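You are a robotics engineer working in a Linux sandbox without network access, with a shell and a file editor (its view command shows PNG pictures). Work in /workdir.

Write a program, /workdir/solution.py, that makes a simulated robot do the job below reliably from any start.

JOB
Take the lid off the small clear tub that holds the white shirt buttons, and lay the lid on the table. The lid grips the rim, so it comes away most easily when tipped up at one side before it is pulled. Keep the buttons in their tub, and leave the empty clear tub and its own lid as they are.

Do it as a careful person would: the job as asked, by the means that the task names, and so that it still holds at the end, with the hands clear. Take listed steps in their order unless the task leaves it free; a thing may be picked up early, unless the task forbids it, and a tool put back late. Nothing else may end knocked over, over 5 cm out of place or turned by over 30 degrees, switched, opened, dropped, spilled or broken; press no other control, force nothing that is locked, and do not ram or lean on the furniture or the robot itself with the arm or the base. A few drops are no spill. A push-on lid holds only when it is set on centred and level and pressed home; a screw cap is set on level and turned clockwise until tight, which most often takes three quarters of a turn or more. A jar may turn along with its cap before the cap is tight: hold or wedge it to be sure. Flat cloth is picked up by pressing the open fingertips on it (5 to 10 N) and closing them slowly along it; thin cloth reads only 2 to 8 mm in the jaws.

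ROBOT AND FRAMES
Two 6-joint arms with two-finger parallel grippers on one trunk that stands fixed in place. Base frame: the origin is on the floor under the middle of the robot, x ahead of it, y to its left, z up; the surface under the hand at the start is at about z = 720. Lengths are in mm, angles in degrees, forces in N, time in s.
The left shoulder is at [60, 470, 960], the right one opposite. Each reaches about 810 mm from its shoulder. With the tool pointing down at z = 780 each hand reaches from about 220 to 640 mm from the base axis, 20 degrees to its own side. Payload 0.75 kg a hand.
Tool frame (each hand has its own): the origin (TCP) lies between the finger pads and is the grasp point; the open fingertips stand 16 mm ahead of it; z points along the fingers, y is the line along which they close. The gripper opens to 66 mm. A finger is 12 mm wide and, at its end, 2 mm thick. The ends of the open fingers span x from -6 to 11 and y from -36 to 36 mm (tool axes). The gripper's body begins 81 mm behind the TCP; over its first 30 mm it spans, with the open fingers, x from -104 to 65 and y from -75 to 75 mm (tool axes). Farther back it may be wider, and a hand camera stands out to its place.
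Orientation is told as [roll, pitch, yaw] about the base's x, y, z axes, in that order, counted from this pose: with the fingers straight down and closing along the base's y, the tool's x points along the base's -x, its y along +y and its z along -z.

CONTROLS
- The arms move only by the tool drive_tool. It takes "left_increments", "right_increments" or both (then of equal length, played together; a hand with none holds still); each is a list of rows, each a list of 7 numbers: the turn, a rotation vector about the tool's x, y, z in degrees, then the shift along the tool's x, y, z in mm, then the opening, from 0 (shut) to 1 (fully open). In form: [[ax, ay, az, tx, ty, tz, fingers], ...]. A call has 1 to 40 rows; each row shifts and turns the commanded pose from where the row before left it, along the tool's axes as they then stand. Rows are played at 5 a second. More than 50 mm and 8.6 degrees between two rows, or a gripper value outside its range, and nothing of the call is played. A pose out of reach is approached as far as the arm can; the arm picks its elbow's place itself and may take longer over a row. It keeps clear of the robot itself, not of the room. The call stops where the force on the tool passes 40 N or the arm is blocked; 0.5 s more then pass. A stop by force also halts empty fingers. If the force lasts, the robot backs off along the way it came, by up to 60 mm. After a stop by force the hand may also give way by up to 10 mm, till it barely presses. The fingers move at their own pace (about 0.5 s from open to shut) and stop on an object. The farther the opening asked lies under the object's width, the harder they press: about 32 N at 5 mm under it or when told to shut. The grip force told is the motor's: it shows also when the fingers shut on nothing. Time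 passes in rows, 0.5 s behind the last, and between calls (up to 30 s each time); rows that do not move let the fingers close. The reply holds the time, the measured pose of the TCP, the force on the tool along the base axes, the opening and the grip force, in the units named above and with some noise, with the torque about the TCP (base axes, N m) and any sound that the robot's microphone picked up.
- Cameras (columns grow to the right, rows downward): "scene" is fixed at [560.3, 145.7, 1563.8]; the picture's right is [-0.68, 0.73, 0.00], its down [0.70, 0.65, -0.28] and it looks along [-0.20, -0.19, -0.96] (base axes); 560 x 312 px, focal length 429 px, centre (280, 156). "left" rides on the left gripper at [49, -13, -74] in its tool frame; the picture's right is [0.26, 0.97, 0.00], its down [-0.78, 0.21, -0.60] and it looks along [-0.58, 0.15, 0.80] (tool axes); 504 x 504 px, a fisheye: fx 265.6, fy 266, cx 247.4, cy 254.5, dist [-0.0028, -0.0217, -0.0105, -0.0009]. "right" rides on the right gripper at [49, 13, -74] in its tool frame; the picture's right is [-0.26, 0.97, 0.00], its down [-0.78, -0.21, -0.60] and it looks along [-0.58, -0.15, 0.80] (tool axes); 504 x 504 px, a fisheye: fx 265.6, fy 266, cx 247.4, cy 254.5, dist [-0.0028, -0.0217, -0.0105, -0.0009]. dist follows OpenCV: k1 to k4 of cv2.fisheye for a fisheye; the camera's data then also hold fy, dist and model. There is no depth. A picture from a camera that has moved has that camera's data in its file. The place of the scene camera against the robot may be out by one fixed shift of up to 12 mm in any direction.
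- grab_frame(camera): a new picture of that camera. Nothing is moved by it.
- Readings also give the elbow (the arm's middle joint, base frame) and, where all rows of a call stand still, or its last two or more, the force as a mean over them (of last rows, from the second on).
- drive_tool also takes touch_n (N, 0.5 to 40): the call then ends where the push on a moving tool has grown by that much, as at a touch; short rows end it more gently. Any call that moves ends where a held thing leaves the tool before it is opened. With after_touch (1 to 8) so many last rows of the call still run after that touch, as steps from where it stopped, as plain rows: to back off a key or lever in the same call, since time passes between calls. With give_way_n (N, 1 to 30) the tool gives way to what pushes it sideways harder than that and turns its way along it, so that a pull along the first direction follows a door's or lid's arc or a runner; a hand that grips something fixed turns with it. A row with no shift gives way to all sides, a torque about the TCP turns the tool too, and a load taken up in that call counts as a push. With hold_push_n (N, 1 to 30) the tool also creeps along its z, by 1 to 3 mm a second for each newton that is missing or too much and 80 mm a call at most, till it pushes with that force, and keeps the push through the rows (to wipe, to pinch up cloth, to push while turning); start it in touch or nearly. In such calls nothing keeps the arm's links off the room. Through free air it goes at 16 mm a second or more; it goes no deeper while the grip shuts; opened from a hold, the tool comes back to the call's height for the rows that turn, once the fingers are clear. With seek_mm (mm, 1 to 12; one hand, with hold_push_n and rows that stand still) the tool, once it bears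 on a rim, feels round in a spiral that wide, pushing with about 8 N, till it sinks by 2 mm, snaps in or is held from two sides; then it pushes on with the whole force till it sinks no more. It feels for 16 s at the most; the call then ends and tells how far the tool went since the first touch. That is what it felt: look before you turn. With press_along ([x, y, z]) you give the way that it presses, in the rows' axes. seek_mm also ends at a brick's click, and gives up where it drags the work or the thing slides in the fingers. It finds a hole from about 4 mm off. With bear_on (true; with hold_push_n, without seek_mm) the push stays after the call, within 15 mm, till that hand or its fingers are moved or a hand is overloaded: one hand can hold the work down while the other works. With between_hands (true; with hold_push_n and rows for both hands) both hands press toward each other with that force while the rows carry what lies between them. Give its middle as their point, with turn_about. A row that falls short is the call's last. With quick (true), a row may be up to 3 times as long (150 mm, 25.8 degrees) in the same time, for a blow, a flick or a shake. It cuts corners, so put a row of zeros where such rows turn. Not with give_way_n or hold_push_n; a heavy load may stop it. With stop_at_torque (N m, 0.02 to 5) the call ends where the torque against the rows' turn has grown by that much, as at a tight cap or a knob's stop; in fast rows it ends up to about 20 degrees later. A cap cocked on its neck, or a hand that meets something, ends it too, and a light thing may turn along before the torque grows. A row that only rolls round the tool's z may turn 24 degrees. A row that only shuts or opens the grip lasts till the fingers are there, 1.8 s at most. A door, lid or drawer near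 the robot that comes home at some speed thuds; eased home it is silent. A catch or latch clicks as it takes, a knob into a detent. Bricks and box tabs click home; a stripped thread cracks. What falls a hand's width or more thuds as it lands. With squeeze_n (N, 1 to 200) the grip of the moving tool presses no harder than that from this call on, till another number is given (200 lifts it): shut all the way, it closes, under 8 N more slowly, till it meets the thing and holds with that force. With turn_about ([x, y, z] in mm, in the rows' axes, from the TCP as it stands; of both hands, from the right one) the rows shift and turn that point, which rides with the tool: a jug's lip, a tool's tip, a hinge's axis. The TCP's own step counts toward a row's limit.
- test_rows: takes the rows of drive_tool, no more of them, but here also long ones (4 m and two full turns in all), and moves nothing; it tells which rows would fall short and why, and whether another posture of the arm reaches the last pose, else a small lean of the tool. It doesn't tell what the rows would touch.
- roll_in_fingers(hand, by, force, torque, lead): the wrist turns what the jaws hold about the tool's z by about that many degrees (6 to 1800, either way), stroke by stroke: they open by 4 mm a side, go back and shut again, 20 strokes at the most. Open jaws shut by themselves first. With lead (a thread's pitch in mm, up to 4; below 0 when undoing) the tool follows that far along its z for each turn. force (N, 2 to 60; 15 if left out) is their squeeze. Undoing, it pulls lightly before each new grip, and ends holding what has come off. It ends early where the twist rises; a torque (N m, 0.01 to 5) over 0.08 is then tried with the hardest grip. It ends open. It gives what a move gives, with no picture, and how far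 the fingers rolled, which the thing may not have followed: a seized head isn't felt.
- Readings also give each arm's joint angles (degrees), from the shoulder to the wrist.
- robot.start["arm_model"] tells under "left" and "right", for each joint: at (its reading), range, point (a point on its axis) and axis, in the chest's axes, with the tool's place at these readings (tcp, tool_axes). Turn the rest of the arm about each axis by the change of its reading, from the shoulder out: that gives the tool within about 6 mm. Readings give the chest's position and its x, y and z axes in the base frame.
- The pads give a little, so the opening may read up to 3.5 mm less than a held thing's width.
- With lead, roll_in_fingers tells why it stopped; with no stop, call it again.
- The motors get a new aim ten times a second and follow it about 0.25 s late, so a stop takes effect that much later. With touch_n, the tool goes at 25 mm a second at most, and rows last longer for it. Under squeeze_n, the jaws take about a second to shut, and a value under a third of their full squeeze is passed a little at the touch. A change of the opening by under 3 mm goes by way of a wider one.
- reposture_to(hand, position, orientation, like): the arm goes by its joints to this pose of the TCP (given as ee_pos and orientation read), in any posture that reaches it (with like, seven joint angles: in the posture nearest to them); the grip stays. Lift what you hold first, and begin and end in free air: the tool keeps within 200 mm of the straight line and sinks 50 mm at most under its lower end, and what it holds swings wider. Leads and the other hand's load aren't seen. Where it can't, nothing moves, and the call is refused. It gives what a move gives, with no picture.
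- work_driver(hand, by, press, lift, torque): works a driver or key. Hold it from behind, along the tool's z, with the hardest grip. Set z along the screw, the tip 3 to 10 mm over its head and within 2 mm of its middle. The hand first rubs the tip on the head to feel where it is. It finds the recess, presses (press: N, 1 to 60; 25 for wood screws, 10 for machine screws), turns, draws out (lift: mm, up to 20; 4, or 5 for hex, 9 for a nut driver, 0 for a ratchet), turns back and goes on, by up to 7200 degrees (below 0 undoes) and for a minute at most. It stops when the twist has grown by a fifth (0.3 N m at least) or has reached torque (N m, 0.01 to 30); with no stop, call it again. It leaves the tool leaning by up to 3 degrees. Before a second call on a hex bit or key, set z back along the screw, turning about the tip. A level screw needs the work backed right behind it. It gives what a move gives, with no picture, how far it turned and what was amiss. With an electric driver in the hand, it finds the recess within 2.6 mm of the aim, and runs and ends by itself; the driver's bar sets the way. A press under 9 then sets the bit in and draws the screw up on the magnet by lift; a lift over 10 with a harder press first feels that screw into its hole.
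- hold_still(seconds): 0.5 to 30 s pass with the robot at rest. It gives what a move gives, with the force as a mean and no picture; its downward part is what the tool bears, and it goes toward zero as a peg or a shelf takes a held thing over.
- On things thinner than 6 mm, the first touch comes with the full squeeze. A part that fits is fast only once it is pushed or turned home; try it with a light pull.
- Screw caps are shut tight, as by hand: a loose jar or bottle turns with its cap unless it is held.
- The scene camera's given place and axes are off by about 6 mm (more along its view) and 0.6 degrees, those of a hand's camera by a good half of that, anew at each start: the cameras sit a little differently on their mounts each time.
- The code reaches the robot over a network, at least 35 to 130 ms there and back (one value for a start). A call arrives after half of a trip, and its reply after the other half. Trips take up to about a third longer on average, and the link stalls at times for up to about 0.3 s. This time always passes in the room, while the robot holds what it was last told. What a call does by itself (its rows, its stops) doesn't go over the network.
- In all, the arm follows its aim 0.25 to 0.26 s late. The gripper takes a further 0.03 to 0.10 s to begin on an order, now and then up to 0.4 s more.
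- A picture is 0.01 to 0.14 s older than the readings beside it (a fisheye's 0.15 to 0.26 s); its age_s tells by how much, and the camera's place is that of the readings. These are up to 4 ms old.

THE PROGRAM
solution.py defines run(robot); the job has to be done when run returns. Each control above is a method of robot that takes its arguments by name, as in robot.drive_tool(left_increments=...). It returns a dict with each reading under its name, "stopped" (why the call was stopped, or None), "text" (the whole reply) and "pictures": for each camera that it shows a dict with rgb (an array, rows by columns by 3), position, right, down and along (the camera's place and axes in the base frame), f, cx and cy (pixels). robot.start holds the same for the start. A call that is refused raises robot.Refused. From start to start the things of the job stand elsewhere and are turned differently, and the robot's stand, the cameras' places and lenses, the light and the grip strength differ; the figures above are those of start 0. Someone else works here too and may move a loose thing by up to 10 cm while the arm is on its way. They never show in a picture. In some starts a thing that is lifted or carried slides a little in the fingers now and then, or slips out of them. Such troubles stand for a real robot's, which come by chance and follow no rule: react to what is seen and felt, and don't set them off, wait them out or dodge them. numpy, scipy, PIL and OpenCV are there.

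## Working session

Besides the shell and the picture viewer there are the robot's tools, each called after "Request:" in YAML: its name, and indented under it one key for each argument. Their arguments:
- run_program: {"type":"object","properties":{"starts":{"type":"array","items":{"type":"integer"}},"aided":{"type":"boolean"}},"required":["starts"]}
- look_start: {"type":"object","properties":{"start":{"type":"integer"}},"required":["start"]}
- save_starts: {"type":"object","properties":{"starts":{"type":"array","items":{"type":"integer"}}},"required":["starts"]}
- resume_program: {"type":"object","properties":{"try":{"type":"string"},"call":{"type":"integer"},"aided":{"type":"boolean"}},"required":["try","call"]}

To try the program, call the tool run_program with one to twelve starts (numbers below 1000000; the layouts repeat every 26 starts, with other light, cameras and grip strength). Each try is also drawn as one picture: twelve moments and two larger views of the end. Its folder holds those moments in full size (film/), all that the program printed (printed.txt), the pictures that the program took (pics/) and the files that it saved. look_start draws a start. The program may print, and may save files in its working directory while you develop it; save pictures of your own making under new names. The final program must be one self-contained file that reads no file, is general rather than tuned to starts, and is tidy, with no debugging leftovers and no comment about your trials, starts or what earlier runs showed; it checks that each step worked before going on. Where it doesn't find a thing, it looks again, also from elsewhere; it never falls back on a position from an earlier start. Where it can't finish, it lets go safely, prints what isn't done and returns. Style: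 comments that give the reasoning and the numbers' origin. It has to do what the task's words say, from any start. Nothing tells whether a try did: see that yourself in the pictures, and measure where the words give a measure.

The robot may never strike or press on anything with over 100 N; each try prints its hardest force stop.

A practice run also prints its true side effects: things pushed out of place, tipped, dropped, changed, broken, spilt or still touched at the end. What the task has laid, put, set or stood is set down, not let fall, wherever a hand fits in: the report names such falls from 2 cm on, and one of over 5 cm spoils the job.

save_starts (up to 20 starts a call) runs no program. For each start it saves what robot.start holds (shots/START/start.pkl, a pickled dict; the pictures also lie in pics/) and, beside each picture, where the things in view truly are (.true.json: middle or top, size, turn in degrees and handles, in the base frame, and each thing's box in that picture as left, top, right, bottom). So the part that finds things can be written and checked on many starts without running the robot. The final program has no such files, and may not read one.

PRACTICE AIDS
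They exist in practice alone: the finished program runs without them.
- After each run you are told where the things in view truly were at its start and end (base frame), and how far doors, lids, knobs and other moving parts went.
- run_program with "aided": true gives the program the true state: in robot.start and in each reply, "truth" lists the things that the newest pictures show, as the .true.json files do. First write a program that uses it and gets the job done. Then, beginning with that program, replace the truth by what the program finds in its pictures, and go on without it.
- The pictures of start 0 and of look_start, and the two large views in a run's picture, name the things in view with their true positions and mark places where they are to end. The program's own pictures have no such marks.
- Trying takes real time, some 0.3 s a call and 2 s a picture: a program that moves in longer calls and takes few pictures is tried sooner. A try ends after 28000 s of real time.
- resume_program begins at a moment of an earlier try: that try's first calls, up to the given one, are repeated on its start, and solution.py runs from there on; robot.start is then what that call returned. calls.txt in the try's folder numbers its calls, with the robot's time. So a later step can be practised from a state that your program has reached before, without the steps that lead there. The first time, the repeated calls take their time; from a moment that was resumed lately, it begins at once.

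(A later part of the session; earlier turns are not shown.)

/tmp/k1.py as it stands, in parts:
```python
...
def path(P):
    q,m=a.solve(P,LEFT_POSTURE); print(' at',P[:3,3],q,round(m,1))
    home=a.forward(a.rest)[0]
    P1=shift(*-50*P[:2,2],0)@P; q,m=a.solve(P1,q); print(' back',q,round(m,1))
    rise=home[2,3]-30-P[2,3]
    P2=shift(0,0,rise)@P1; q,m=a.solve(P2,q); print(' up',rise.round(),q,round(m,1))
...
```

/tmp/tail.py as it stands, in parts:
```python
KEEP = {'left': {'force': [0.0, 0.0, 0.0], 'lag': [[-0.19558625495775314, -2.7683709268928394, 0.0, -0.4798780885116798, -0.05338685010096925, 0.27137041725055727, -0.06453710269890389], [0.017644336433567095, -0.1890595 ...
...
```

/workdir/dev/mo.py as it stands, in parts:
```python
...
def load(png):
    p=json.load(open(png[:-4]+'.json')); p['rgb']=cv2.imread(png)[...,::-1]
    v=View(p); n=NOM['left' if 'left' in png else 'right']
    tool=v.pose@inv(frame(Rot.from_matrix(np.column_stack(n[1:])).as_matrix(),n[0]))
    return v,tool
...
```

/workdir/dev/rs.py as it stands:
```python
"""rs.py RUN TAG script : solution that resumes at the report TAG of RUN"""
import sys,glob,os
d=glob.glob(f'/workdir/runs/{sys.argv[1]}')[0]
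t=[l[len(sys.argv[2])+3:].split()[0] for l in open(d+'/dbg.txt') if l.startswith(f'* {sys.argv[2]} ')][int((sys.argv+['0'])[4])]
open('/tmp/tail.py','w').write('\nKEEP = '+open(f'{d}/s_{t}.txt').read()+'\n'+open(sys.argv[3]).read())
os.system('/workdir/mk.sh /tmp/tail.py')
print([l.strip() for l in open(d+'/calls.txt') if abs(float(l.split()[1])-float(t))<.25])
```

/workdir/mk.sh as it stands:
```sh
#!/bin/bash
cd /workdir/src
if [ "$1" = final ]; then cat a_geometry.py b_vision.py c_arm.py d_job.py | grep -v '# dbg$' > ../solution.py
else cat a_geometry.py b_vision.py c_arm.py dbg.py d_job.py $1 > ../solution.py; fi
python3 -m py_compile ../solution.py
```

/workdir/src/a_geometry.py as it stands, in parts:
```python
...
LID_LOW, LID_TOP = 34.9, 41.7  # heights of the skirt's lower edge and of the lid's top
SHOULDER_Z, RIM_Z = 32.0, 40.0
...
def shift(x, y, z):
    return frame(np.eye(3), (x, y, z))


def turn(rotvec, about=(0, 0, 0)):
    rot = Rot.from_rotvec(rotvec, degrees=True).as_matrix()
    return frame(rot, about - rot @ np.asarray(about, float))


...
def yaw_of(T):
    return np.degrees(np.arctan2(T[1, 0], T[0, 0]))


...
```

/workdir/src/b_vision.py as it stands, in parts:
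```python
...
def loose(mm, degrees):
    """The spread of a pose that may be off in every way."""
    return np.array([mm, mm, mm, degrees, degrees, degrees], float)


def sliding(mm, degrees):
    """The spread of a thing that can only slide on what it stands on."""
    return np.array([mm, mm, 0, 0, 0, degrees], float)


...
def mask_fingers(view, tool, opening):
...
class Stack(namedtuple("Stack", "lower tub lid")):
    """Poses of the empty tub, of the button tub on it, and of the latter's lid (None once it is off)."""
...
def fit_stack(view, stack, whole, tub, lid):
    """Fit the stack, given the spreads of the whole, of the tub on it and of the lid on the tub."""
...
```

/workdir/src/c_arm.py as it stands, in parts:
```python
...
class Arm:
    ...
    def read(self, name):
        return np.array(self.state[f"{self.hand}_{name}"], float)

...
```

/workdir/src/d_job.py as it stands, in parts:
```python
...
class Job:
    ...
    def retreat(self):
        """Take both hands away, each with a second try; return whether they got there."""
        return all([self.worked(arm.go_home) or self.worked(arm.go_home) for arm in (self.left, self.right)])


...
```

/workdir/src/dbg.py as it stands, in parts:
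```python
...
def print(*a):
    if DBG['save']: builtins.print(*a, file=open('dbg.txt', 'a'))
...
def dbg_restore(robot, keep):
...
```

Request:
run_program:
  starts: [185,183,182,177,176,181,184,187,153,160,144,168]
  aided: true

```text
start 185: the program ran to its end; ended at 120 s after 70 calls; force stops 0; side effects: shirt button tub/cap is still touched; shirt button tub/cap does not stay where it was left; picture: runs/052_start185/film.png
truly, at the start (base frame, mm): shirt button tub middle [560.0, 79.0, 782.0], turned 0.0 degrees; white table top [570.0, 165.0, 720.0], turned -90.0 degrees; shirt button tub lid middle [560.0, 79.0, 801.0], turned 0.0 degrees; 15 mm domed button middle [485.0, 411.0, 727.0], turned -26.0 degrees; 15 mm domed button middle [499.0, 413.0, 729.0], turned 84.0 degrees; mixed button tub middle [543.0, 433.0, 745.0], turned -93.0 degrees; 12.5 mm domed button middle [493.0, 452.0, 727.0], turned 167.0 degrees; mixed button tub lid middle [547.0, 437.0, 723.0], turned -93.0 degrees; sorting tub lid middle [590.0, 80.0, 758.0], turned -90.0 degrees; sorting tub middle [590.0, 80.0, 740.0], turned -90.0 degrees; 12.5 mm button middle [471.0, 516.0, 722.0], turned -70.0 degrees; scale tare button middle [528.0, -319.0, 739.0], slid to -0.0 (shut 0.0, open 2.0); 12.5 mm button middle [492.0, 538.0, 722.0], turned -90.0 degrees; 12.5 mm button middle [466.0, 557.0, 722.0], turned -50.0 degrees; scale middle [611.0, -260.0, 729.0], turned -87.0 degrees
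truly, at the end (base frame, mm): shirt button tub middle [557.0, 88.0, 782.0], turned 1.0 degrees; white table top [570.0, 165.0, 720.0], turned -90.0 degrees; shirt button tub lid middle [556.0, 75.0, 813.0], turned 3.0 degrees; 11 mm shirt button middle [542.0, 71.0, 766.0], turned -2.0 degrees; 11 mm shirt button middle [555.0, 72.0, 766.0], turned 76.0 degrees; 11 mm shirt button middle [570.0, 71.0, 766.0], turned 43.0 degrees; 11 mm shirt button middle [558.0, 84.0, 766.0], turned 60.0 degrees; 11 mm shirt button middle [571.0, 87.0, 766.0], turned 42.0 degrees; 11 mm shirt button middle [544.0, 88.0, 766.0], turned -6.0 degrees; sorting tub lid middle [590.0, 80.0, 758.0], turned -90.0 degrees; 11 mm shirt button middle [558.0, 103.0, 766.0], turned 52.0 degrees; 11 mm shirt button middle [545.0, 103.0, 766.0], turned -3.0 degrees; 11 mm shirt button middle [573.0, 100.0, 766.0], turned 83.0 degrees; sorting tub middle [590.0, 80.0, 740.0], turned -90.0 degrees; scale middle [611.0, -260.0, 729.0], turned -87.0 degrees; 12.5 mm flower button middle [505.0, 403.0, 730.0], turned 52.0 degrees
truly, parts that move: scale tare button slides from 0 (shut) to 2 (open) mm: -0 at the start, -0 to -0 on the way, -0 at the end

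start 183: the program ran to its end; ended at 115 s after 70 calls; force stops 0; side effects: none; picture: runs/052_start183/film.png
truly, at the start (base frame, mm): shirt button tub middle [560.0, 79.0, 782.0], turned 0.0 degrees; white table top [570.0, 165.0, 720.0], turned -90.0 degrees; shirt button tub lid middle [560.0, 79.0, 801.0], turned 0.0 degrees; sorting tub lid middle [590.0, 80.0, 758.0], turned -90.0 degrees; 15 mm domed button middle [486.0, 411.0, 727.0], turned -26.0 degrees; sorting tub middle [590.0, 80.0, 740.0], turned -90.0 degrees; 15 mm domed button middle [499.0, 412.0, 729.0], turned 84.0 degrees; 15 mm button middle [498.0, 424.0, 730.0], turned 48.0 degrees; 10 mm button middle [486.0, 430.0, 728.0], turned -159.0 degrees; 12.5 mm flower button middle [486.0, 442.0, 728.0], turned -63.0 degrees; 15 mm flower button middle [519.0, 437.0, 733.0], turned -81.0 degrees; 12.5 mm domed button middle [504.0, 446.0, 730.0], turned 135.0 degrees; mixed button tub middle [543.0, 433.0, 745.0], turned -93.0 degrees; 12.5 mm button middle [510.0, 457.0, 729.0], turned -85.0 degrees; 15 mm flower button middle [501.0, 466.0, 733.0], turned -57.0 degrees; 15 mm button middle [586.0, 401.0, 729.0], turned 178.0 degrees
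truly, at the end (base frame, mm): shirt button tub middle [558.0, 73.0, 782.0], turned -2.0 degrees; white table top [570.0, 165.0, 720.0], turned -90.0 degrees; 11 mm shirt button middle [543.0, 57.0, 766.0], turned -5.0 degrees; 11 mm shirt button middle [556.0, 57.0, 766.0], turned 73.0 degrees; 11 mm shirt button middle [571.0, 54.0, 766.0], turned 40.0 degrees; shirt button tub lid middle [555.0, 73.0, 803.0], turned -3.0 degrees; 11 mm shirt button middle [561.0, 70.0, 766.0], turned 57.0 degrees; 11 mm shirt button middle [573.0, 72.0, 766.0], turned 40.0 degrees; 11 mm shirt button middle [547.0, 75.0, 766.0], turned -9.0 degrees; 11 mm shirt button middle [562.0, 89.0, 766.0], turned 48.0 degrees; 11 mm shirt button middle [548.0, 90.0, 766.0], turned -7.0 degrees; sorting tub lid middle [590.0, 80.0, 758.0], turned -90.0 degrees; 11 mm shirt button middle [580.0, 94.0, 766.0], turned 81.0 degrees; sorting tub middle [590.0, 80.0, 740.0], turned -90.0 degrees; 15 mm button middle [586.0, 401.0, 729.0], turned 178.0 degrees; scale middle [679.0, -260.0, 729.0], turned -87.0 degrees

start 182: the program ran to its end; ended at 117 s after 71 calls; force stops 0; side effects: none; picture: runs/052_start182/film.png
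truly, at the start (base frame, mm): shirt button tub middle [560.0, 79.0, 782.0], turned 0.0 degrees; white table top [570.0, 165.0, 720.0], turned -90.0 degrees; scale middle [383.0, -260.0, 729.0], turned -87.0 degrees; scale tare button middle [300.0, -319.0, 739.0], slid to -0.0 (shut 0.0, open 2.0); shirt button tub lid middle [560.0, 79.0, 801.0], turned 0.0 degrees; 11 mm shirt button middle [548.0, 98.0, 766.0], turned -6.0 degrees; sorting tub lid middle [590.0, 80.0, 758.0], turned -90.0 degrees; sorting tub middle [590.0, 80.0, 740.0], turned -90.0 degrees; thread spool middle [233.0, -410.0, 741.0], turned -90.0 degrees; 15 mm domed button middle [486.0, 411.0, 727.0], turned -26.0 degrees; 15 mm domed button middle [499.0, 412.0, 729.0], turned 84.0 degrees; 12.5 mm button middle [512.0, 404.0, 726.0], turned 176.0 degrees; 10 mm button middle [526.0, 405.0, 731.0], turned -140.0 degrees; 15 mm button middle [498.0, 424.0, 730.0], turned 48.0 degrees; 12.5 mm button middle [535.0, 403.0, 729.0], turned 42.0 degrees; 12.5 mm domed button middle [540.0, 405.0, 734.0], turned -161.0 degrees
truly, at the end (base frame, mm): shirt button tub middle [561.0, 77.0, 782.0], turned -2.0 degrees; white table top [570.0, 165.0, 720.0], turned -90.0 degrees; 11 mm shirt button middle [545.0, 60.0, 766.0], turned -6.0 degrees; 11 mm shirt button middle [558.0, 60.0, 766.0], turned 73.0 degrees; 11 mm shirt button middle [573.0, 57.0, 766.0], turned 40.0 degrees; shirt button tub lid middle [561.0, 77.0, 802.0], turned 0.0 degrees; 11 mm shirt button middle [562.0, 74.0, 766.0], turned 57.0 degrees; 11 mm shirt button middle [575.0, 75.0, 766.0], turned 40.0 degrees; 11 mm shirt button middle [549.0, 79.0, 766.0], turned -9.0 degrees; sorting tub lid middle [590.0, 79.0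, 758.0], turned -90.0 degrees; 11 mm shirt button middle [578.0, 88.0, 766.0], turned 80.0 degrees; 11 mm shirt button middle [563.0, 92.0, 766.0], turned 49.0 degrees; 11 mm shirt button middle [550.0, 94.0, 766.0], turned -7.0 degrees; sorting tub middle [590.0, 80.0, 740.0], turned -90.0 degrees; 15 mm button middle [586.0, 401.0, 729.0], turned 178.0 degrees; 15 mm button middle [598.0, 406.0, 729.0], turned 77.0 degrees
truly, parts that move: scale tare button slides from 0 (shut) to 2 (open) mm: -0 at the start, -0 to -0 on the way, -0 at the end

start 177: the program ran to its end; ended at 113 s after 70 calls; force stops 0; side effects: none; picture: runs/052_start177/film.png
truly, at the start (base frame, mm): shirt button tub middle [560.0, 79.0, 782.0], turned 0.0 degrees; white table top [570.0, 165.0, 720.0], turned -90.0 degrees; 12.5 mm flower button middle [506.0, 403.0, 730.0], turned 52.0 degrees; 15 mm domed button middle [486.0, 411.0, 727.0], turned -26.0 degrees; 15 mm domed button middle [499.0, 412.0, 729.0], turned 84.0 degrees; 10 mm button middle [526.0, 405.0, 731.0], turned -140.0 degrees; 15 mm flower button middle [496.0, 410.0, 726.0], turned 81.0 degrees; 12.5 mm button middle [508.0, 415.0, 730.0], turned -54.0 degrees; 15 mm button middle [498.0, 424.0, 730.0], turned 48.0 degrees; 12.5 mm button middle [512.0, 404.0, 726.0], turned 176.0 degrees; 12.5 mm domed button middle [540.0, 405.0, 734.0], turned -161.0 degrees; 10 mm button middle [486.0, 430.0, 728.0], turned -159.0 degrees; 12.5 mm button middle [535.0, 403.0, 729.0], turned 42.0 degrees; 15 mm flower button middle [515.0, 426.0, 730.0], turned 102.0 degrees; 12.5 mm button middle [520.0, 416.0, 728.0], turned -97.0 degrees; 12.5 mm button middle [524.0, 407.0, 726.0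], turned 144.0 degrees
truly, at the end (base frame, mm): shirt button tub middle [563.0, 78.0, 782.0], turned -1.0 degrees; white table top [570.0, 165.0, 720.0], turned -90.0 degrees; 11 mm shirt button middle [547.0, 62.0, 766.0], turned -4.0 degrees; 11 mm shirt button middle [560.0, 62.0, 766.0], turned 74.0 degrees; 11 mm shirt button middle [575.0, 60.0, 766.0], turned 41.0 degrees; shirt button tub lid middle [563.0, 78.0, 802.0], turned 1.0 degrees; 11 mm shirt button middle [563.0, 75.0, 766.0], turned 58.0 degrees; 11 mm shirt button middle [576.0, 77.0, 766.0], turned 40.0 degrees; 11 mm shirt button middle [550.0, 80.0, 766.0], turned -8.0 degrees; sorting tub lid middle [590.0, 80.0, 758.0], turned -90.0 degrees; 11 mm shirt button middle [579.0, 91.0, 766.0], turned 81.0 degrees; 11 mm shirt button middle [564.0, 94.0, 766.0], turned 50.0 degrees; 11 mm shirt button middle [550.0, 95.0, 766.0], turned -6.0 degrees; sorting tub middle [590.0, 80.0, 740.0], turned -90.0 degrees; scale middle [570.0, -141.0, 729.0], turned -87.0 degrees; scale tare button middle [487.0, -201.0, 739.0], slid to -0.0 (shut 0.0, open 2.0)
truly, parts that move: scale tare button slides from 0 (shut) to 2 (open) mm: -0 at the start, -0 to -0 on the way, -0 at the end

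start 176: the program ran to its end; ended at 115 s after 69 calls; force stops 0; side effects: none; picture: runs/052_start176/film.png
truly, at the start (base frame, mm): shirt button tub middle [560.0, 29.0, 782.0], turned 0.0 degrees; white table top [570.0, 115.0, 720.0], turned -90.0 degrees; 15 mm domed button middle [486.0, 361.0, 727.0], turned -26.0 degrees; 12.5 mm domed button middle [540.0, 355.0, 734.0], turned -161.0 degrees; 12.5 mm flower button middle [486.0, 392.0, 728.0], turned -63.0 degrees; 15 mm domed button middle [547.0, 358.0, 732.0], turned 43.0 degrees; mixed button tub middle [543.0, 383.0, 745.0], turned -93.0 degrees; 15 mm flower button middle [561.0, 352.0, 732.0], turned -62.0 degrees; 12.5 mm flower button middle [568.0, 377.0, 730.0], turned 132.0 degrees; shirt button tub lid middle [560.0, 29.0, 801.0], turned 0.0 degrees; 15 mm button middle [586.0, 351.0, 729.0], turned 178.0 degrees; mixed button tub lid middle [547.0, 387.0, 723.0], turned -93.0 degrees; 15 mm flower button middle [592.0, 372.0, 730.0], turned -152.0 degrees; 12.5 mm button middle [588.0, 387.0, 732.0], turned -92.0 degrees; 15 mm domed button middle [587.0, 396.0, 729.0], turned 10.0 degrees; 12.5 mm button middle [471.0, 466.0, 722.0], turned -70.0 degrees
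truly, at the end (base frame, mm): shirt button tub middle [559.0, 26.0, 782.0], turned 0.0 degrees; white table top [570.0, 115.0, 720.0], turned -90.0 degrees; 11 mm shirt button middle [544.0, 9.0, 766.0], turned -3.0 degrees; 11 mm shirt button middle [557.0, 10.0, 766.0], turned 75.0 degrees; 11 mm shirt button middle [572.0, 7.0, 766.0], turned 41.0 degrees; shirt button tub lid middle [559.0, 26.0, 802.0], turned 2.0 degrees; 11 mm shirt button middle [559.0, 23.0, 766.0], turned 59.0 degrees; 11 mm shirt button middle [573.0, 25.0, 766.0], turned 42.0 degrees; 11 mm shirt button middle [546.0, 28.0, 766.0], turned -7.0 degrees; sorting tub lid middle [590.0, 30.0, 758.0], turned -90.0 degrees; 11 mm shirt button middle [575.0, 39.0, 766.0], turned 82.0 degrees; 11 mm shirt button middle [547.0, 43.0, 766.0], turned -4.0 degrees; 11 mm shirt button middle [561.0, 43.0, 766.0], turned 51.0 degrees; sorting tub middle [590.0, 30.0, 740.0], turned -90.0 degrees; scale middle [489.0, -310.0, 729.0], turned -87.0 degrees; mixed button tub middle [543.0, 383.0, 745.0], turned -93.0 degrees

start 181: the program ran to its end; ended at 120 s after 72 calls; force stops 0; side effects: none; picture: runs/052_start181/film.png
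truly, at the start (base frame, mm): shirt button tub middle [560.0, 79.0, 782.0], turned 0.0 degrees; white table top [570.0, 165.0, 720.0], turned -90.0 degrees; 12.5 mm flower button middle [505.0, 403.0, 730.0], turned 52.0 degrees; 15 mm domed button middle [485.0, 411.0, 727.0], turned -26.0 degrees; 15 mm domed button middle [499.0, 413.0, 729.0], turned 84.0 degrees; 12.5 mm button middle [508.0, 415.0, 730.0], turned -53.0 degrees; 10 mm button middle [526.0, 405.0, 731.0], turned -140.0 degrees; 15 mm button middle [498.0, 424.0, 730.0], turned 48.0 degrees; 12.5 mm domed button middle [540.0, 405.0, 734.0], turned -161.0 degrees; 10 mm button middle [486.0, 430.0, 728.0], turned -159.0 degrees; 15 mm flower button middle [515.0, 426.0, 730.0], turned 102.0 degrees; 12.5 mm button middle [520.0, 416.0, 728.0], turned -97.0 degrees; mixed button tub middle [543.0, 433.0, 745.0], turned -93.0 degrees; 15 mm flower button middle [531.0, 423.0, 731.0], turned -61.0 degrees; 15 mm flower button middle [519.0, 437.0, 733.0], turned -81.0 degrees; 15 mm domed button middle [547.0, 408.0, 732.0], turned 43.0 degrees
truly, at the end (base frame, mm): shirt button tub middle [560.0, 69.0, 782.0], turned 0.0 degrees; white table top [570.0, 165.0, 720.0], turned -90.0 degrees; 11 mm shirt button middle [545.0, 52.0, 766.0], turned -3.0 degrees; 11 mm shirt button middle [558.0, 53.0, 766.0], turned 75.0 degrees; 11 mm shirt button middle [573.0, 51.0, 766.0], turned 41.0 degrees; shirt button tub lid middle [560.0, 69.0, 802.0], turned 1.0 degrees; 11 mm shirt button middle [561.0, 66.0, 766.0], turned 58.0 degrees; 11 mm shirt button middle [574.0, 68.0, 766.0], turned 41.0 degrees; 11 mm shirt button middle [548.0, 71.0, 766.0], turned -8.0 degrees; 11 mm shirt button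 middle [577.0, 82.0, 766.0], turned 82.0 degrees; 11 mm shirt button middle [562.0, 85.0, 766.0], turned 50.0 degrees; 11 mm shirt button middle [549.0, 86.0, 766.0], turned -5.0 degrees; sorting tub lid middle [590.0, 80.0, 758.0], turned -89.0 degrees; sorting tub middle [590.0, 80.0, 740.0], turned -90.0 degrees; scale middle [570.0, -298.0, 729.0], turned -87.0 degrees; mixed button tub middle [543.0, 433.0, 745.0], turned -93.0 degrees
truly, parts that move: scale tare button slides from 0 (shut) to 2 (open) mm: -0 at the start, -0 to -0 on the way, -0 at the end; third left notions cabinet drawer slides from 0 (shut) to 125 (open) mm: 0 at the start, 0 to 0 on the way, 0 at the end

start 184: the program ran to its end; ended at 122 s after 70 calls; force stops 0; side effects: none; picture: runs/052_start184/film.png
truly, at the start (base frame, mm): shirt button tub middle [560.0, 29.0, 782.0], turned 0.0 degrees; white table top [570.0, 115.0, 720.0], turned -90.0 degrees; shirt button tub lid middle [560.0, 29.0, 801.0], turned 0.0 degrees; scale middle [538.0, -310.0, 729.0], turned -87.0 degrees; scale tare button middle [455.0, -370.0, 739.0], slid to -0.0 (shut 0.0, open 2.0); sorting tub lid middle [590.0, 30.0, 758.0], turned -90.0 degrees; 12.5 mm flower button middle [506.0, 353.0, 730.0], turned 52.0 degrees; 15 mm flower button middle [496.0, 360.0, 726.0], turned 81.0 degrees; 15 mm domed button middle [499.0, 362.0, 729.0], turned 84.0 degrees; 12.5 mm button middle [512.0, 354.0, 726.0], turned 176.0 degrees; 12.5 mm button middle [508.0, 365.0, 730.0], turned -54.0 degrees; 10 mm button middle [526.0, 355.0, 731.0], turned -140.0 degrees; sorting tub middle [590.0, 30.0, 740.0], turned -90.0 degrees; 12.5 mm button middle [535.0, 353.0, 729.0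], turned 42.0 degrees; 12.5 mm button middle [524.0, 357.0, 726.0], turned 144.0 degrees; 12.5 mm domed button middle [540.0, 355.0, 734.0], turned -161.0 degrees
truly, at the end (base frame, mm): shirt button tub middle [567.0, 26.0, 782.0], turned -1.0 degrees; white table top [570.0, 115.0, 720.0], turned -90.0 degrees; 11 mm shirt button middle [564.0, 10.0, 766.0], turned 74.0 degrees; 11 mm shirt button middle [551.0, 9.0, 766.0], turned -5.0 degrees; 11 mm shirt button middle [579.0, 7.0, 766.0], turned 41.0 degrees; shirt button tub lid middle [567.0, 27.0, 802.0], turned -1.0 degrees; 11 mm shirt button middle [568.0, 23.0, 766.0], turned 57.0 degrees; 11 mm shirt button middle [581.0, 24.0, 766.0], turned 40.0 degrees; 11 mm shirt button middle [555.0, 28.0, 766.0], turned -8.0 degrees; sorting tub lid middle [590.0, 30.0, 758.0], turned -90.0 degrees; 11 mm shirt button middle [584.0, 39.0, 766.0], turned 81.0 degrees; 11 mm shirt button middle [569.0, 43.0, 766.0], turned 49.0 degrees; 11 mm shirt button middle [556.0, 44.0, 766.0], turned -6.0 degrees; sorting tub middle [590.0, 30.0, 740.0], turned -90.0 degrees; scale middle [538.0, -310.0, 729.0], turned -87.0 degrees; 15 mm flower button middle [561.0, 352.0, 732.0], turned -62.0 degrees
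truly, parts that move: scale tare button slides from 0 (shut) to 2 (open) mm: -0 at the start, -0 to -0 on the way, -0 at the end; third left notions cabinet drawer slides from 0 (shut) to 125 (open) mm: 0 at the start, 0 to 0 on the way, 0 at the end

start 187: the program ran to its end; ended at 115 s after 70 calls; force stops 0; side effects: none; picture: runs/052_start187/film.png
truly, at the start (base frame, mm): shirt button tub middle [560.0, 29.0, 782.0], turned 0.0 degrees; white table top [570.0, 115.0, 720.0], turned -90.0 degrees; shirt button tub lid middle [560.0, 29.0, 801.0], turned 0.0 degrees; scale middle [430.0, -310.0, 729.0], turned -87.0 degrees; sorting tub lid middle [590.0, 30.0, 758.0], turned -90.0 degrees; scale tare button middle [347.0, -369.0, 739.0], slid to -0.0 (shut 0.0, open 2.0); sorting tub middle [590.0, 30.0, 740.0], turned -90.0 degrees; 15 mm domed button middle [486.0, 361.0, 727.0], turned -26.0 degrees; 12.5 mm flower button middle [506.0, 353.0, 730.0], turned 52.0 degrees; 15 mm domed button middle [499.0, 362.0, 729.0], turned 84.0 degrees; 12.5 mm button middle [512.0, 354.0, 726.0], turned 176.0 degrees; 10 mm button middle [486.0, 380.0, 728.0], turned -159.0 degrees; 15 mm button middle [498.0, 374.0, 730.0], turned 48.0 degrees; 12.5 mm button middle [508.0, 365.0, 730.0], turned -54.0 degrees; 10 mm button middle [526.0, 355.0, 731.0], turned -140.0 degrees; 12.5 mm flower button middle [486.0, 392.0, 728.0], turned -63.0 degrees
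truly, at the end (base frame, mm): shirt button tub middle [560.0, 27.0, 782.0], turned -2.0 degrees; white table top [570.0, 115.0, 720.0], turned -90.0 degrees; 11 mm shirt button middle [572.0, 8.0, 766.0], turned 39.0 degrees; 11 mm shirt button middle [557.0, 11.0, 766.0], turned 73.0 degrees; 11 mm shirt button middle [544.0, 11.0, 766.0], turned -5.0 degrees; shirt button tub lid middle [560.0, 27.0, 802.0], turned 0.0 degrees; 11 mm shirt button middle [561.0, 25.0, 766.0], turned 56.0 degrees; 11 mm shirt button middle [574.0, 26.0, 766.0], turned 40.0 degrees; 11 mm shirt button middle [548.0, 30.0, 766.0], turned -9.0 degrees; 11 mm shirt button middle [551.0, 52.0, 778.0], turned -6.0 degrees; sorting tub lid middle [590.0, 30.0, 758.0], turned -90.0 degrees; 11 mm shirt button middle [577.0, 41.0, 766.0], turned 80.0 degrees; 11 mm shirt button middle [563.0, 44.0, 766.0], turned 49.0 degrees; sorting tub middle [590.0, 30.0, 740.0], turned -90.0 degrees; scale middle [430.0, -310.0, 729.0], turned -87.0 degrees; mixed button tub middle [543.0, 383.0, 745.0], turned -93.0 degrees
truly, parts that move: scale tare button slides from 0 (shut) to 2 (open) mm: -0 at the start, -0 to -0 on the way, -0 at the end

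start 153: the program ran to its end; ended at 116 s after 70 calls; force stops 0; side effects: none; picture: runs/052_start153/film.png
truly, at the start (base frame, mm): shirt button tub middle [560.0, 79.0, 782.0], turned 0.0 degrees; white table top [570.0, 165.0, 720.0], turned -90.0 degrees; 12.5 mm flower button middle [505.0, 403.0, 730.0], turned 52.0 degrees; 15 mm domed button middle [485.0, 411.0, 727.0], turned -26.0 degrees; 15 mm domed button middle [499.0, 413.0, 729.0], turned 84.0 degrees; 15 mm flower button middle [495.0, 410.0, 726.0], turned 81.0 degrees; 12.5 mm button middle [508.0, 415.0, 730.0], turned -53.0 degrees; 10 mm button middle [526.0, 405.0, 731.0], turned -140.0 degrees; 15 mm button middle [498.0, 424.0, 730.0], turned 48.0 degrees; 12.5 mm domed button middle [540.0, 405.0, 734.0], turned -161.0 degrees; 10 mm button middle [486.0, 430.0, 728.0], turned -159.0 degrees; 15 mm flower button middle [515.0, 426.0, 730.0], turned 102.0 degrees; 12.5 mm button middle [520.0, 416.0, 728.0], turned -97.0 degrees; 15 mm flower button middle [531.0, 423.0, 731.0], turned -61.0 degrees; 15 mm domed button middle [547.0, 408.0, 732.0], turned 43.0 degrees; mixed button tub middle [543.0, 433.0, 745.0], turned -93.0 degrees
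truly, at the end (base frame, mm): shirt button tub middle [565.0, 77.0, 782.0], turned 4.0 degrees; white table top [570.0, 165.0, 720.0], turned -90.0 degrees; 11 mm shirt button middle [551.0, 53.0, 766.0], turned -2.0 degrees; 11 mm shirt button middle [579.0, 52.0, 766.0], turned 45.0 degrees; 11 mm shirt button middle [564.0, 56.0, 766.0], turned 80.0 degrees; shirt button tub lid middle [572.0, 71.0, 804.0], turned -5.0 degrees; 11 mm shirt button middle [567.0, 66.0, 766.0], turned 63.0 degrees; 11 mm shirt button middle [580.0, 68.0, 766.0], turned 44.0 degrees; 11 mm shirt button middle [553.0, 71.0, 766.0], turned -7.0 degrees; 11 mm shirt button middle [567.0, 83.0, 766.0], turned 54.0 degrees; 11 mm shirt button middle [554.0, 85.0, 766.0], turned -2.0 degrees; 11 mm shirt button middle [582.0, 83.0, 766.0], turned 84.0 degrees; sorting tub lid middle [590.0, 80.0, 758.0], turned -90.0 degrees; sorting tub middle [590.0, 80.0, 740.0], turned -90.0 degrees; mixed button tub middle [543.0, 433.0, 745.0], turned -93.0 degrees; scale middle [389.0, -260.0, 729.0], turned -87.0 degrees
truly, parts that move: scale tare button slides from 0 (shut) to 2 (open) mm: -0 at the start, -0 to -0 on the way, -0 at the end; third left notions cabinet drawer slides from 0 (shut) to 125 (open) mm: 0 at the start, 0 to 0 on the way, 0 at the end

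start 160: the program ran to its end; ended at 124 s after 72 calls; force stops 0; side effects: none; picture: runs/052_start160/film.png
truly, at the start (base frame, mm): shirt button tub middle [560.0, 79.0, 782.0], turned 0.0 degrees; white table top [570.0, 165.0, 720.0], turned -90.0 degrees; 12.5 mm flower button middle [506.0, 403.0, 730.0], turned 52.0 degrees; 15 mm domed button middle [486.0, 411.0, 727.0], turned -26.0 degrees; 15 mm domed button middle [499.0, 412.0, 729.0], turned 84.0 degrees; 12.5 mm button middle [508.0, 415.0, 730.0], turned -54.0 degrees; 12.5 mm domed button middle [540.0, 405.0, 734.0], turned -161.0 degrees; 15 mm button middle [498.0, 424.0, 730.0], turned 48.0 degrees; 12.5 mm button middle [520.0, 416.0, 728.0], turned -97.0 degrees; 15 mm domed button middle [547.0, 408.0, 732.0], turned 43.0 degrees; 10 mm button middle [486.0, 430.0, 728.0], turned -159.0 degrees; 15 mm flower button middle [515.0, 426.0, 730.0], turned 102.0 degrees; 15 mm flower button middle [561.0, 402.0, 732.0], turned -62.0 degrees; 15 mm flower button middle [531.0, 423.0, 731.0], turned -61.0 degrees; 15 mm button middle [560.0, 402.0, 729.0], turned -164.0 degrees; mixed button tub middle [543.0, 433.0, 745.0], turned -93.0 degrees
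truly, at the end (base frame, mm): shirt button tub middle [561.0, 77.0, 782.0], turned 0.0 degrees; white table top [570.0, 165.0, 720.0], turned -90.0 degrees; 11 mm shirt button middle [546.0, 61.0, 766.0], turned -4.0 degrees; 11 mm shirt button middle [559.0, 61.0, 766.0], turned 75.0 degrees; 11 mm shirt button middle [574.0, 58.0, 766.0], turned 41.0 degrees; shirt button tub lid middle [561.0, 77.0, 802.0], turned 1.0 degrees; 11 mm shirt button middle [562.0, 74.0, 766.0], turned 58.0 degrees; 11 mm shirt button middle [575.0, 75.0, 766.0], turned 41.0 degrees; 11 mm shirt button middle [549.0, 79.0, 766.0], turned -8.0 degrees; sorting tub lid middle [590.0, 80.0, 758.0], turned -90.0 degrees; 11 mm shirt button middle [578.0, 91.0, 766.0], turned 81.0 degrees; 11 mm shirt button middle [563.0, 94.0, 766.0], turned 50.0 degrees; 11 mm shirt button middle [549.0, 95.0, 766.0], turned -5.0 degrees; sorting tub middle [590.0, 80.0, 740.0], turned -91.0 degrees; 15 mm button middle [586.0, 401.0, 729.0], turned 178.0 degrees; 15 mm button middle [598.0, 406.0, 729.0], turned 77.0 degrees

start 144: the program ran to its end; ended at 112 s after 68 calls; force stops 0; side effects: none; picture: runs/052_start144/film.png
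truly, at the start (base frame, mm): shirt button tub middle [560.0, 79.0, 782.0], turned 0.0 degrees; white table top [570.0, 165.0, 720.0], turned -90.0 degrees; 12.5 mm flower button middle [506.0, 403.0, 730.0], turned 52.0 degrees; 10 mm button middle [526.0, 405.0, 731.0], turned -140.0 degrees; 12.5 mm domed button middle [540.0, 405.0, 734.0], turned -161.0 degrees; 12.5 mm button middle [535.0, 403.0, 729.0], turned 42.0 degrees; 12.5 mm button middle [512.0, 404.0, 726.0], turned 176.0 degrees; 15 mm domed button middle [486.0, 411.0, 727.0], turned -26.0 degrees; 15 mm domed button middle [499.0, 412.0, 729.0], turned 84.0 degrees; 12.5 mm button middle [508.0, 415.0, 730.0], turned -54.0 degrees; 15 mm flower button middle [496.0, 410.0, 726.0], turned 81.0 degrees; 15 mm flower button middle [561.0, 402.0, 732.0], turned -62.0 degrees; 12.5 mm button middle [524.0, 407.0, 726.0], turned 144.0 degrees; 15 mm domed button middle [547.0, 408.0, 732.0], turned 43.0 degrees; 12.5 mm button middle [520.0, 416.0, 728.0], turned -97.0 degrees; 15 mm button middle [498.0, 424.0, 730.0], turned 48.0 degrees
truly, at the end (base frame, mm): shirt button tub middle [558.0, 72.0, 782.0], turned -2.0 degrees; white table top [570.0, 165.0, 720.0], turned -90.0 degrees; 11 mm shirt button middle [542.0, 55.0, 766.0], turned -5.0 degrees; 11 mm shirt button middle [555.0, 55.0, 766.0], turned 73.0 degrees; 11 mm shirt button middle [570.0, 53.0, 766.0], turned 39.0 degrees; shirt button tub lid middle [557.0, 71.0, 802.0], turned -3.0 degrees; 11 mm shirt button middle [559.0, 69.0, 766.0], turned 55.0 degrees; 11 mm shirt button middle [571.0, 70.0, 766.0], turned 39.0 degrees; 11 mm shirt button middle [545.0, 74.0, 766.0], turned -10.0 degrees; 11 mm shirt button middle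 [574.0, 83.0, 766.0], turned 80.0 degrees; 11 mm shirt button middle [560.0, 87.0, 766.0], turned 48.0 degrees; 11 mm shirt button middle [546.0, 89.0, 766.0], turned -7.0 degrees; sorting tub lid middle [590.0, 80.0, 758.0], turned -90.0 degrees; sorting tub middle [590.0, 80.0, 740.0], turned -90.0 degrees; scale middle [405.0, -260.0, 729.0], turned -87.0 degrees; mixed button tub middle [543.0, 433.0, 745.0], turned -93.0 degrees
truly, parts that move: scale tare button slides from 0 (shut) to 2 (open) mm: -0 at the start, -0 to -0 on the way, -0 at the end

start 168: the program ran to its end; ended at 119 s after 72 calls; force stops 0; side effects: none; picture: runs/052_start168/film.png
truly, at the start (base frame, mm): shirt button tub middle [560.0, 29.0, 782.0], turned 0.0 degrees; white table top [570.0, 115.0, 720.0], turned -90.0 degrees; scale middle [466.0, -310.0, 729.0], turned -87.0 degrees; scale tare button middle [383.0, -370.0, 739.0], slid to -0.0 (shut 0.0, open 2.0); 15 mm domed button middle [486.0, 361.0, 727.0], turned -26.0 degrees; 15 mm domed button middle [499.0, 362.0, 729.0], turned 84.0 degrees; shirt button tub lid middle [560.0, 29.0, 801.0], turned 0.0 degrees; 12.5 mm button middle [508.0, 365.0, 730.0], turned -54.0 degrees; 15 mm button middle [498.0, 374.0, 730.0], turned 48.0 degrees; 12.5 mm button middle [512.0, 354.0, 726.0], turned 176.0 degrees; 10 mm button middle [526.0, 355.0, 731.0], turned -140.0 degrees; 12.5 mm domed button middle [540.0, 355.0, 734.0], turned -161.0 degrees; 12.5 mm button middle [535.0, 353.0, 729.0], turned 42.0 degrees; 12.5 mm button middle [524.0, 357.0, 726.0], turned 144.0 degrees; 15 mm flower button middle [515.0, 376.0, 730.0], turned 102.0 degrees; 12.5 mm flower button middle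 [535.0, 353.0, 726.0], turned 172.0 degrees
truly, at the end (base frame, mm): shirt button tub middle [557.0, 28.0, 782.0], turned -3.0 degrees; white table top [570.0, 115.0, 720.0], turned -90.0 degrees; 11 mm shirt button middle [541.0, 11.0, 766.0], turned -6.0 degrees; 11 mm shirt button middle [554.0, 11.0, 766.0], turned 72.0 degrees; 11 mm shirt button middle [569.0, 8.0, 766.0], turned 39.0 degrees; shirt button tub lid middle [546.0, 28.0, 800.0], turned 4.0 degrees; 11 mm shirt button middle [558.0, 25.0, 766.0], turned 56.0 degrees; 11 mm shirt button middle [571.0, 26.0, 766.0], turned 38.0 degrees; 11 mm shirt button middle [545.0, 30.0, 766.0], turned -10.0 degrees; sorting tub lid middle [590.0, 30.0, 758.0], turned -90.0 degrees; 11 mm shirt button middle [560.0, 44.0, 766.0], turned 48.0 degrees; 11 mm shirt button middle [546.0, 46.0, 766.0], turned -8.0 degrees; 11 mm shirt button middle [576.0, 49.0, 766.0], turned 79.0 degrees; sorting tub middle [590.0, 30.0, 740.0], turned -90.0 degrees; scale middle [466.0, -310.0, 729.0], turned -87.0 degrees; 15 mm flower button middle [561.0, 352.0, 732.0], turned -62.0 degrees
truly, parts that move: scale tare button slides from 0 (shut) to 2 (open) mm: -0 at the start, -0 to -0 on the way, -0 at the end
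```

```bash
cd /workdir && cat > dev/win.py <<'EOF'
import glob,re,sys
for d in sorted(glob.glob('/workdir/runs/'+sys.argv[1])):
    out=[d[-3:]]; on=False
    for l in open(d+'/dbg.txt'):
        if l.startswith('* z'):
            g=[float(x) for x in re.findall(r'\[([^\]]*)\]',l)[0].split()]; out.append(f'| y{g[1]:.0f} z{g[2]:.0f}'); on=True
        elif on and 'T:' in l:
            t=re.findall(r' t(\d+)',l); out.append(f'{t[0]}/{t[1]}'); on=False
        elif 'Setback' in l or 'snap' in l: out.append(l.strip())
    print(*out)
EOF
python3 dev/win.py '052_*'
```

```text
144 | y49 z55 0/10 | y48 z59 0/12 | y48 z62 0/14 | y48 z66 0/0 | y48 z71 0/0 | y47 z73 0/0 | y47 z78 0/0
153 | y49 z58 0/4 | y49 z60 0/4 | y48 z65 0/4 | y48 z69 0/4 | y48 z73 0/4 | y47 z78 0/4 | y48 z80 0/4
160 | y49 z56 0/11 | y49 z60 0/13 | y49 z63 0/14 | y49 z67 0/0 | y49 z73 0/0 | y49 z76 0/0 | y48 z80 0/0
168 | y52 z60 0/14 | y52 z62 0/15 | y52 z66 0/17 | y52 z72 0/0 | y53 z75 0/0 | y53 z78 0/0 | y53 z81 0/0
176 | y52 z54 0/10 | y52 z58 0/12 | y52 z61 0/14 | y52 z67 0/0 | y53 z70 0/0 | y53 z74 0/0 | y53 z79 0/0
177 | y53 z55 0/9 | y53 z60 0/11 | y54 z63 0/0 | y54 z67 0/0 | y54 z72 0/0 | y55 z75 0/0 | y55 z78 0/0
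181 | y51 z54 0/9 | y51 z59 0/12 | y51 z62 0/13 | y52 z67 0/0 | y51 z68 0/0 | y52 z75 0/0 | y52 z76 0/0
182 | y52 z58 0/10 | y52 z61 0/12 | y52 z63 0/14 | y52 z68 0/8 | y53 z72 0/0 | y54 z75 0/0 | y54 z80 0/0
183 | y52 z57 0/10 | y52 z62 0/13 | y53 z65 0/14 | y53 z70 0/3 | y54 z74 0/3 | y54 z78 0/3 | y55 z83 0/3
184 | y52 z59 0/12 | y51 z62 0/14 | y51 z66 0/16 | y51 z71 0/0 | y51 z73 0/0 | y50 z78 0/0 | y50 z80 0/0
185 | y51 z53 12/12 | y52 z59 12/12 | y52 z63 13/14 | y52 z67 0/17 | y52 z71 0/19 | y52 z75 0/17 | y52 z79 0/17
187 | y49 z58 0/12 | y49 z61 0/14 | y49 z66 0/16 | y49 z69 0/0 | y49 z73 0/0 | y49 z77 0/0 | y48 z82 0/0
```

```bash
cd /workdir && cat > dev/hang.py <<'EOF'
import sys,time,os,re; sys.path.insert(0,'/workdir/dev')
import mo
from mo import *
from multiprocessing import Pool
def judge(view,stack,z):
    q=int(np.round((-10-yaw_of(stack.tub))/90)); length=116
    edge=stack.tub@turn([0,0,90*q])@shift(0,length/2,0)
    ang=np.degrees((z-LID_LOW)/length)
    about=lambda y,h: edge@turn([ang,0,0],(0,y,h))@inv(edge)
    A=about(-length,RIM_Z)
    guesses=[stack._replace(lid=A@stack.lid),Stack(stack.lower,A@stack.tub,A@stack.lid)]
    return [fit_stack(view,g,loose(2,1),sliding(4,2),loose(3,2))[0] for g in guesses]
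def one(a):
    png,sfile,z,t=a
    keep=eval(open(sfile).read())['left']
    v,tool=load(png); v.pose=tool@np.array(keep['mount']); mask_fingers(v,tool,30)
    t0=time.process_time()
    m=judge(v,Stack(*map(np.array,keep['stack'])),z)
    return png.split('/')[-3],z,t,m,time.process_time()-t0
jobs=[]
for d in sorted(glob.glob('/workdir/runs/05[12]_*')):
    L=open(d+'/dbg.txt').read().splitlines(); ev=[]; t=None
    for i,l in enumerate(L):
        if l.startswith('* z') or l.startswith('* hooked'):
            T=[x for x in L[i:i+4] if 'T:' in x]
            t=re.findall(r' t(\d+)',T[0])[:2] if T else t
            ev.append((57 if 'hooked' in l else int(l.split()[1][1:]),l.split()[2],t))
    pngs=sorted(glob.glob(d+'/pics/*_left.png'))[-len(ev):]
    jobs+=[(p,f'{d}/s_{tm}.txt',z,t) for p,(z,tm,t) in zip(pngs,ev) if z<=69]
with Pool(os.cpu_count()) as p: R=p.map(one,jobs)
last=None
for n,z,t,m,dt in R:
    if n!=last: print('\n'+n,end=' ')
    last=n; print(f'| z{z} {t[0]}/{t[1]} {m[0]:.2f} {m[1]:.2f}{" HANG" if m[1]>m[0] else ""}',end=' ')
print(np.mean([r[-1] for r in R]))
EOF
OMP_NUM_THREADS=1 OPENBLAS_NUM_THREADS=1 python3 dev/hang.py; grep -v -E "^(given|keys)" runs/052_start153/dbg.txt | cut -c1-170 | sed -n '/pried/,/z61/p'
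```

```text
051_start185 | z57 10/10 0.35 0.40 HANG | z61 11/12 0.38 0.41 HANG | z65 0/14 0.47 0.38 | z69 0/16 0.46 0.42 
052_start144 | z57 0/10 0.40 0.36 | z61 0/12 0.42 0.36 | z65 0/14 0.43 0.36 | z69 0/0 0.26 0.16 
052_start153 | z57 0/4 0.27 0.23 | z61 0/4 0.26 0.21 | z65 0/4 0.27 0.19 | z69 0/4 0.25 0.19 
052_start160 | z57 0/11 0.41 0.33 | z61 0/13 0.42 0.35 | z65 0/14 0.41 0.34 | z69 0/0 0.24 0.22 
052_start168 | z57 0/14 0.35 0.28 | z61 0/15 0.32 0.25 | z65 0/17 0.31 0.27 | z69 0/0 0.23 0.21 
052_start176 | z57 0/10 0.40 0.34 | z61 0/12 0.42 0.34 | z65 0/14 0.44 0.34 | z69 0/0 0.22 0.21 
052_start177 | z57 0/9 0.35 0.36 HANG | z61 0/11 0.36 0.37 HANG | z65 0/0 0.21 0.24 HANG | z69 0/0 0.22 0.22 HANG 
052_start181 | z57 0/9 0.34 0.35 HANG | z61 0/12 0.42 0.38 | z65 0/13 0.41 0.37 | z69 0/0 0.24 0.18 
052_start182 | z57 0/10 0.44 0.39 | z61 0/12 0.40 0.37 | z65 0/14 0.43 0.38 | z69 0/8 0.43 0.38 
052_start183 | z57 0/10 0.35 0.34 | z61 0/13 0.36 0.36 | z65 0/14 0.35 0.30 | z69 0/3 0.18 0.16 
052_start184 | z57 0/12 0.41 0.39 | z61 0/14 0.44 0.40 | z65 0/16 0.43 0.39 | z69 0/0 0.31 0.28 
052_start185 | z57 12/12 0.34 0.38 HANG | z61 12/12 0.39 0.40 HANG | z65 13/14 0.37 0.40 HANG | z69 0/17 0.47 0.38 
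052_start187 | z57 0/12 0.47 0.42 | z61 0/14 0.47 0.41 | z65 0/16 0.48 0.39 | z69 0/0 0.22 0.26 HANG 1.5635708309615384
* pried 58.5 L [24.7 54.2 37.3 -9.5 54.4 36.8] F [10.  9. -5.] g 34.2 0.3 R [ -1.3 -46.2  26.7  12.8 -51.7  44.3] F [ -4. -18.   0.] g 23.2 0.1
* off 68.0 L [28.8 86.5 43.1 -5.2 86.7 42.4] F [ 22.  -7. -12.] g 34.0 0.1 R [ -0.1 -70.7  26.3  14.5 -76.6  44.3] F [ 13.  10. -11.] g 23.9 0.1
fit9 q0.37 (551.4 89.9 770.7; 0.7 -1.9 1.6) in lo (2.5 -24.1 42.0; 0.0 0.0 89.8) lid (1.0 -1.1 38.7; 1.6 -0.4 -0.3)
      T: tub 565 78 782 y-1 t0 | lid 565 74 803 y1 t3 | S 590 80 740 y-90 t0 | S lid 590 80 758 y-90 t0
fit10 q0.33 (549.4 88.1 767.8; 1.0 -1.4 2.6) in lo (3.3 -25.6 42.0; 0.0 0.0 89.6) lid (1.6 -0.2 41.2; 2.8 0.2 -0.1)
* nudged 81.6 L [28.9 87.2 46.6 -5.1 87.5 45.7] F [ 8. -3. -8.] g 34.0 0.1 R [ -1.2 -55.8  34.9   6.1 -58.7  43.6] F [-13. -13.   8.] g 11.8 0.0
* blocked 85.7 L [29.1 87.4 47.7 -4.9 87.7 46.8] F [ 7. -3. -6.] g 34.0 0.1 R [ -3.1 -68.2  35.2   4.3 -71.   44. ] F [-1. -2. -2.] g 11.8 0.1
fit11 q0.32 (557.2 78.3 758.9; -0.3 1.6 -3.1) in lo (-2.1 -26.3 42.0; 0.0 0.0 91.1) lid (2.3 -2.3 40.6; 2.7 -0.2 -0.4)
      T: tub 565 88 782 y2 t0 | lid 571 84 804 y-7 t4 | S 590 80 740 y-90 t0 | S lid 590 80 758 y-90 t0
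fit12 q0.33 (557.3 76.3 760.3; -1.9 0.5 -2.2) in lo (-2.3 -26.1 42.0; 0.0 0.0 91.1) lid (3.2 0.3 42.5; 4.8 2.4 -2.0)
* under 103.1 L [ 4.4 52.2 29.2  4.3 46.  58.5] F [-14.   6.   8.] g 30.0 0.1 R [ -2.3 -67.8  36.6   5.  -70.6  45.4] F [ 2.  2. -1.] g 11.8 0.1
* z57 106.7 L [ 4.1 48.8 57.9  4.1 42.6 87.3] F [ 19.  -4. -14.] g 30.0 0.2 R [ -2.3 -67.9  36.7   5.  -70.7  45.5] F [ 1.  2. -1.] g 11.8 0.1
      T: tub 565 77 782 y4 t0 | lid 572 71 804 y-5 t4 | S 590 80 740 y-90 t0 | S lid 590 80 758 y-90 t0
* z61 108.2 L [ 4.  48.9 60.1  4.3 42.8 89.5] F [ 15.  -4. -12.] g 30.0 0.1 R [ -2.6 -68.   36.9   4.7 -70.8  45.7] F [ 1.  1. -1.] g 11.8 0.0
```

```bash
cd /workdir && cat > dev/h3.py <<'EOF'
_run = run
def run(robot):
    global Job
    job = dbg_restore(robot, KEEP)
    job.retreat()
    Job = lambda robot: job
    _run(robot)
EOF
python3 dev/rs.py 052_start153 z65 dev/h3.py; grep -v -E "^(given|keys)" runs/052_start153/dbg.txt | cut -c1-170 | sed -n '/touch/,/pried/p'
```

```text
['61 109.8 s drive_tool', '62 109.9 s grab_frame']
* touch 50.6 L [ 18.7  53.5  17.8 -15.3  53.5  17.8] F [-6.  1.  0.] g 34.0 0.0 R [ -4.2 -53.9  17.8   0.4 -55.6  23.4] F [ 2.  2. -2.] g 7.4 0.0
* 5N 52.5 L [ 22.3  53.5  26.2 -11.7  53.3  25.9] F [ 17.  -2. -11.] g 34.0 0.4 R [ -1.2 -51.5  23.6   3.2 -53.2  29.1] F [-1. -6. -8.] g 7.2 0.0
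* 8N 54.4 L [24.9 54.3 34.9 -9.1 54.4 34.6] F [-4.  8. -8.] g 34.0 0.4 R [  1.3 -48.2  29.4   5.7 -49.8  34.8] F [ -4. -10.  -7.] g 7.2 0.1
* full 56.4 L [25.2 54.3 37.2 -8.8 54.4 36.8] F [11.  8. -4.] g 34.0 0.1 R [  1.8 -46.8  32.8   6.2 -48.5  38.3] F [ -3. -15.   2.] g 7.2 0.0
    >> heard: pop
gap 12 12.0
* pried 58.5 L [24.7 54.2 37.3 -9.5 54.4 36.8] F [10.  9. -5.] g 34.2 0.3 R [ -1.3 -46.2  26.7  12.8 -51.7  44.3] F [ -4. -18.   0.] g 23.2 0.1
```

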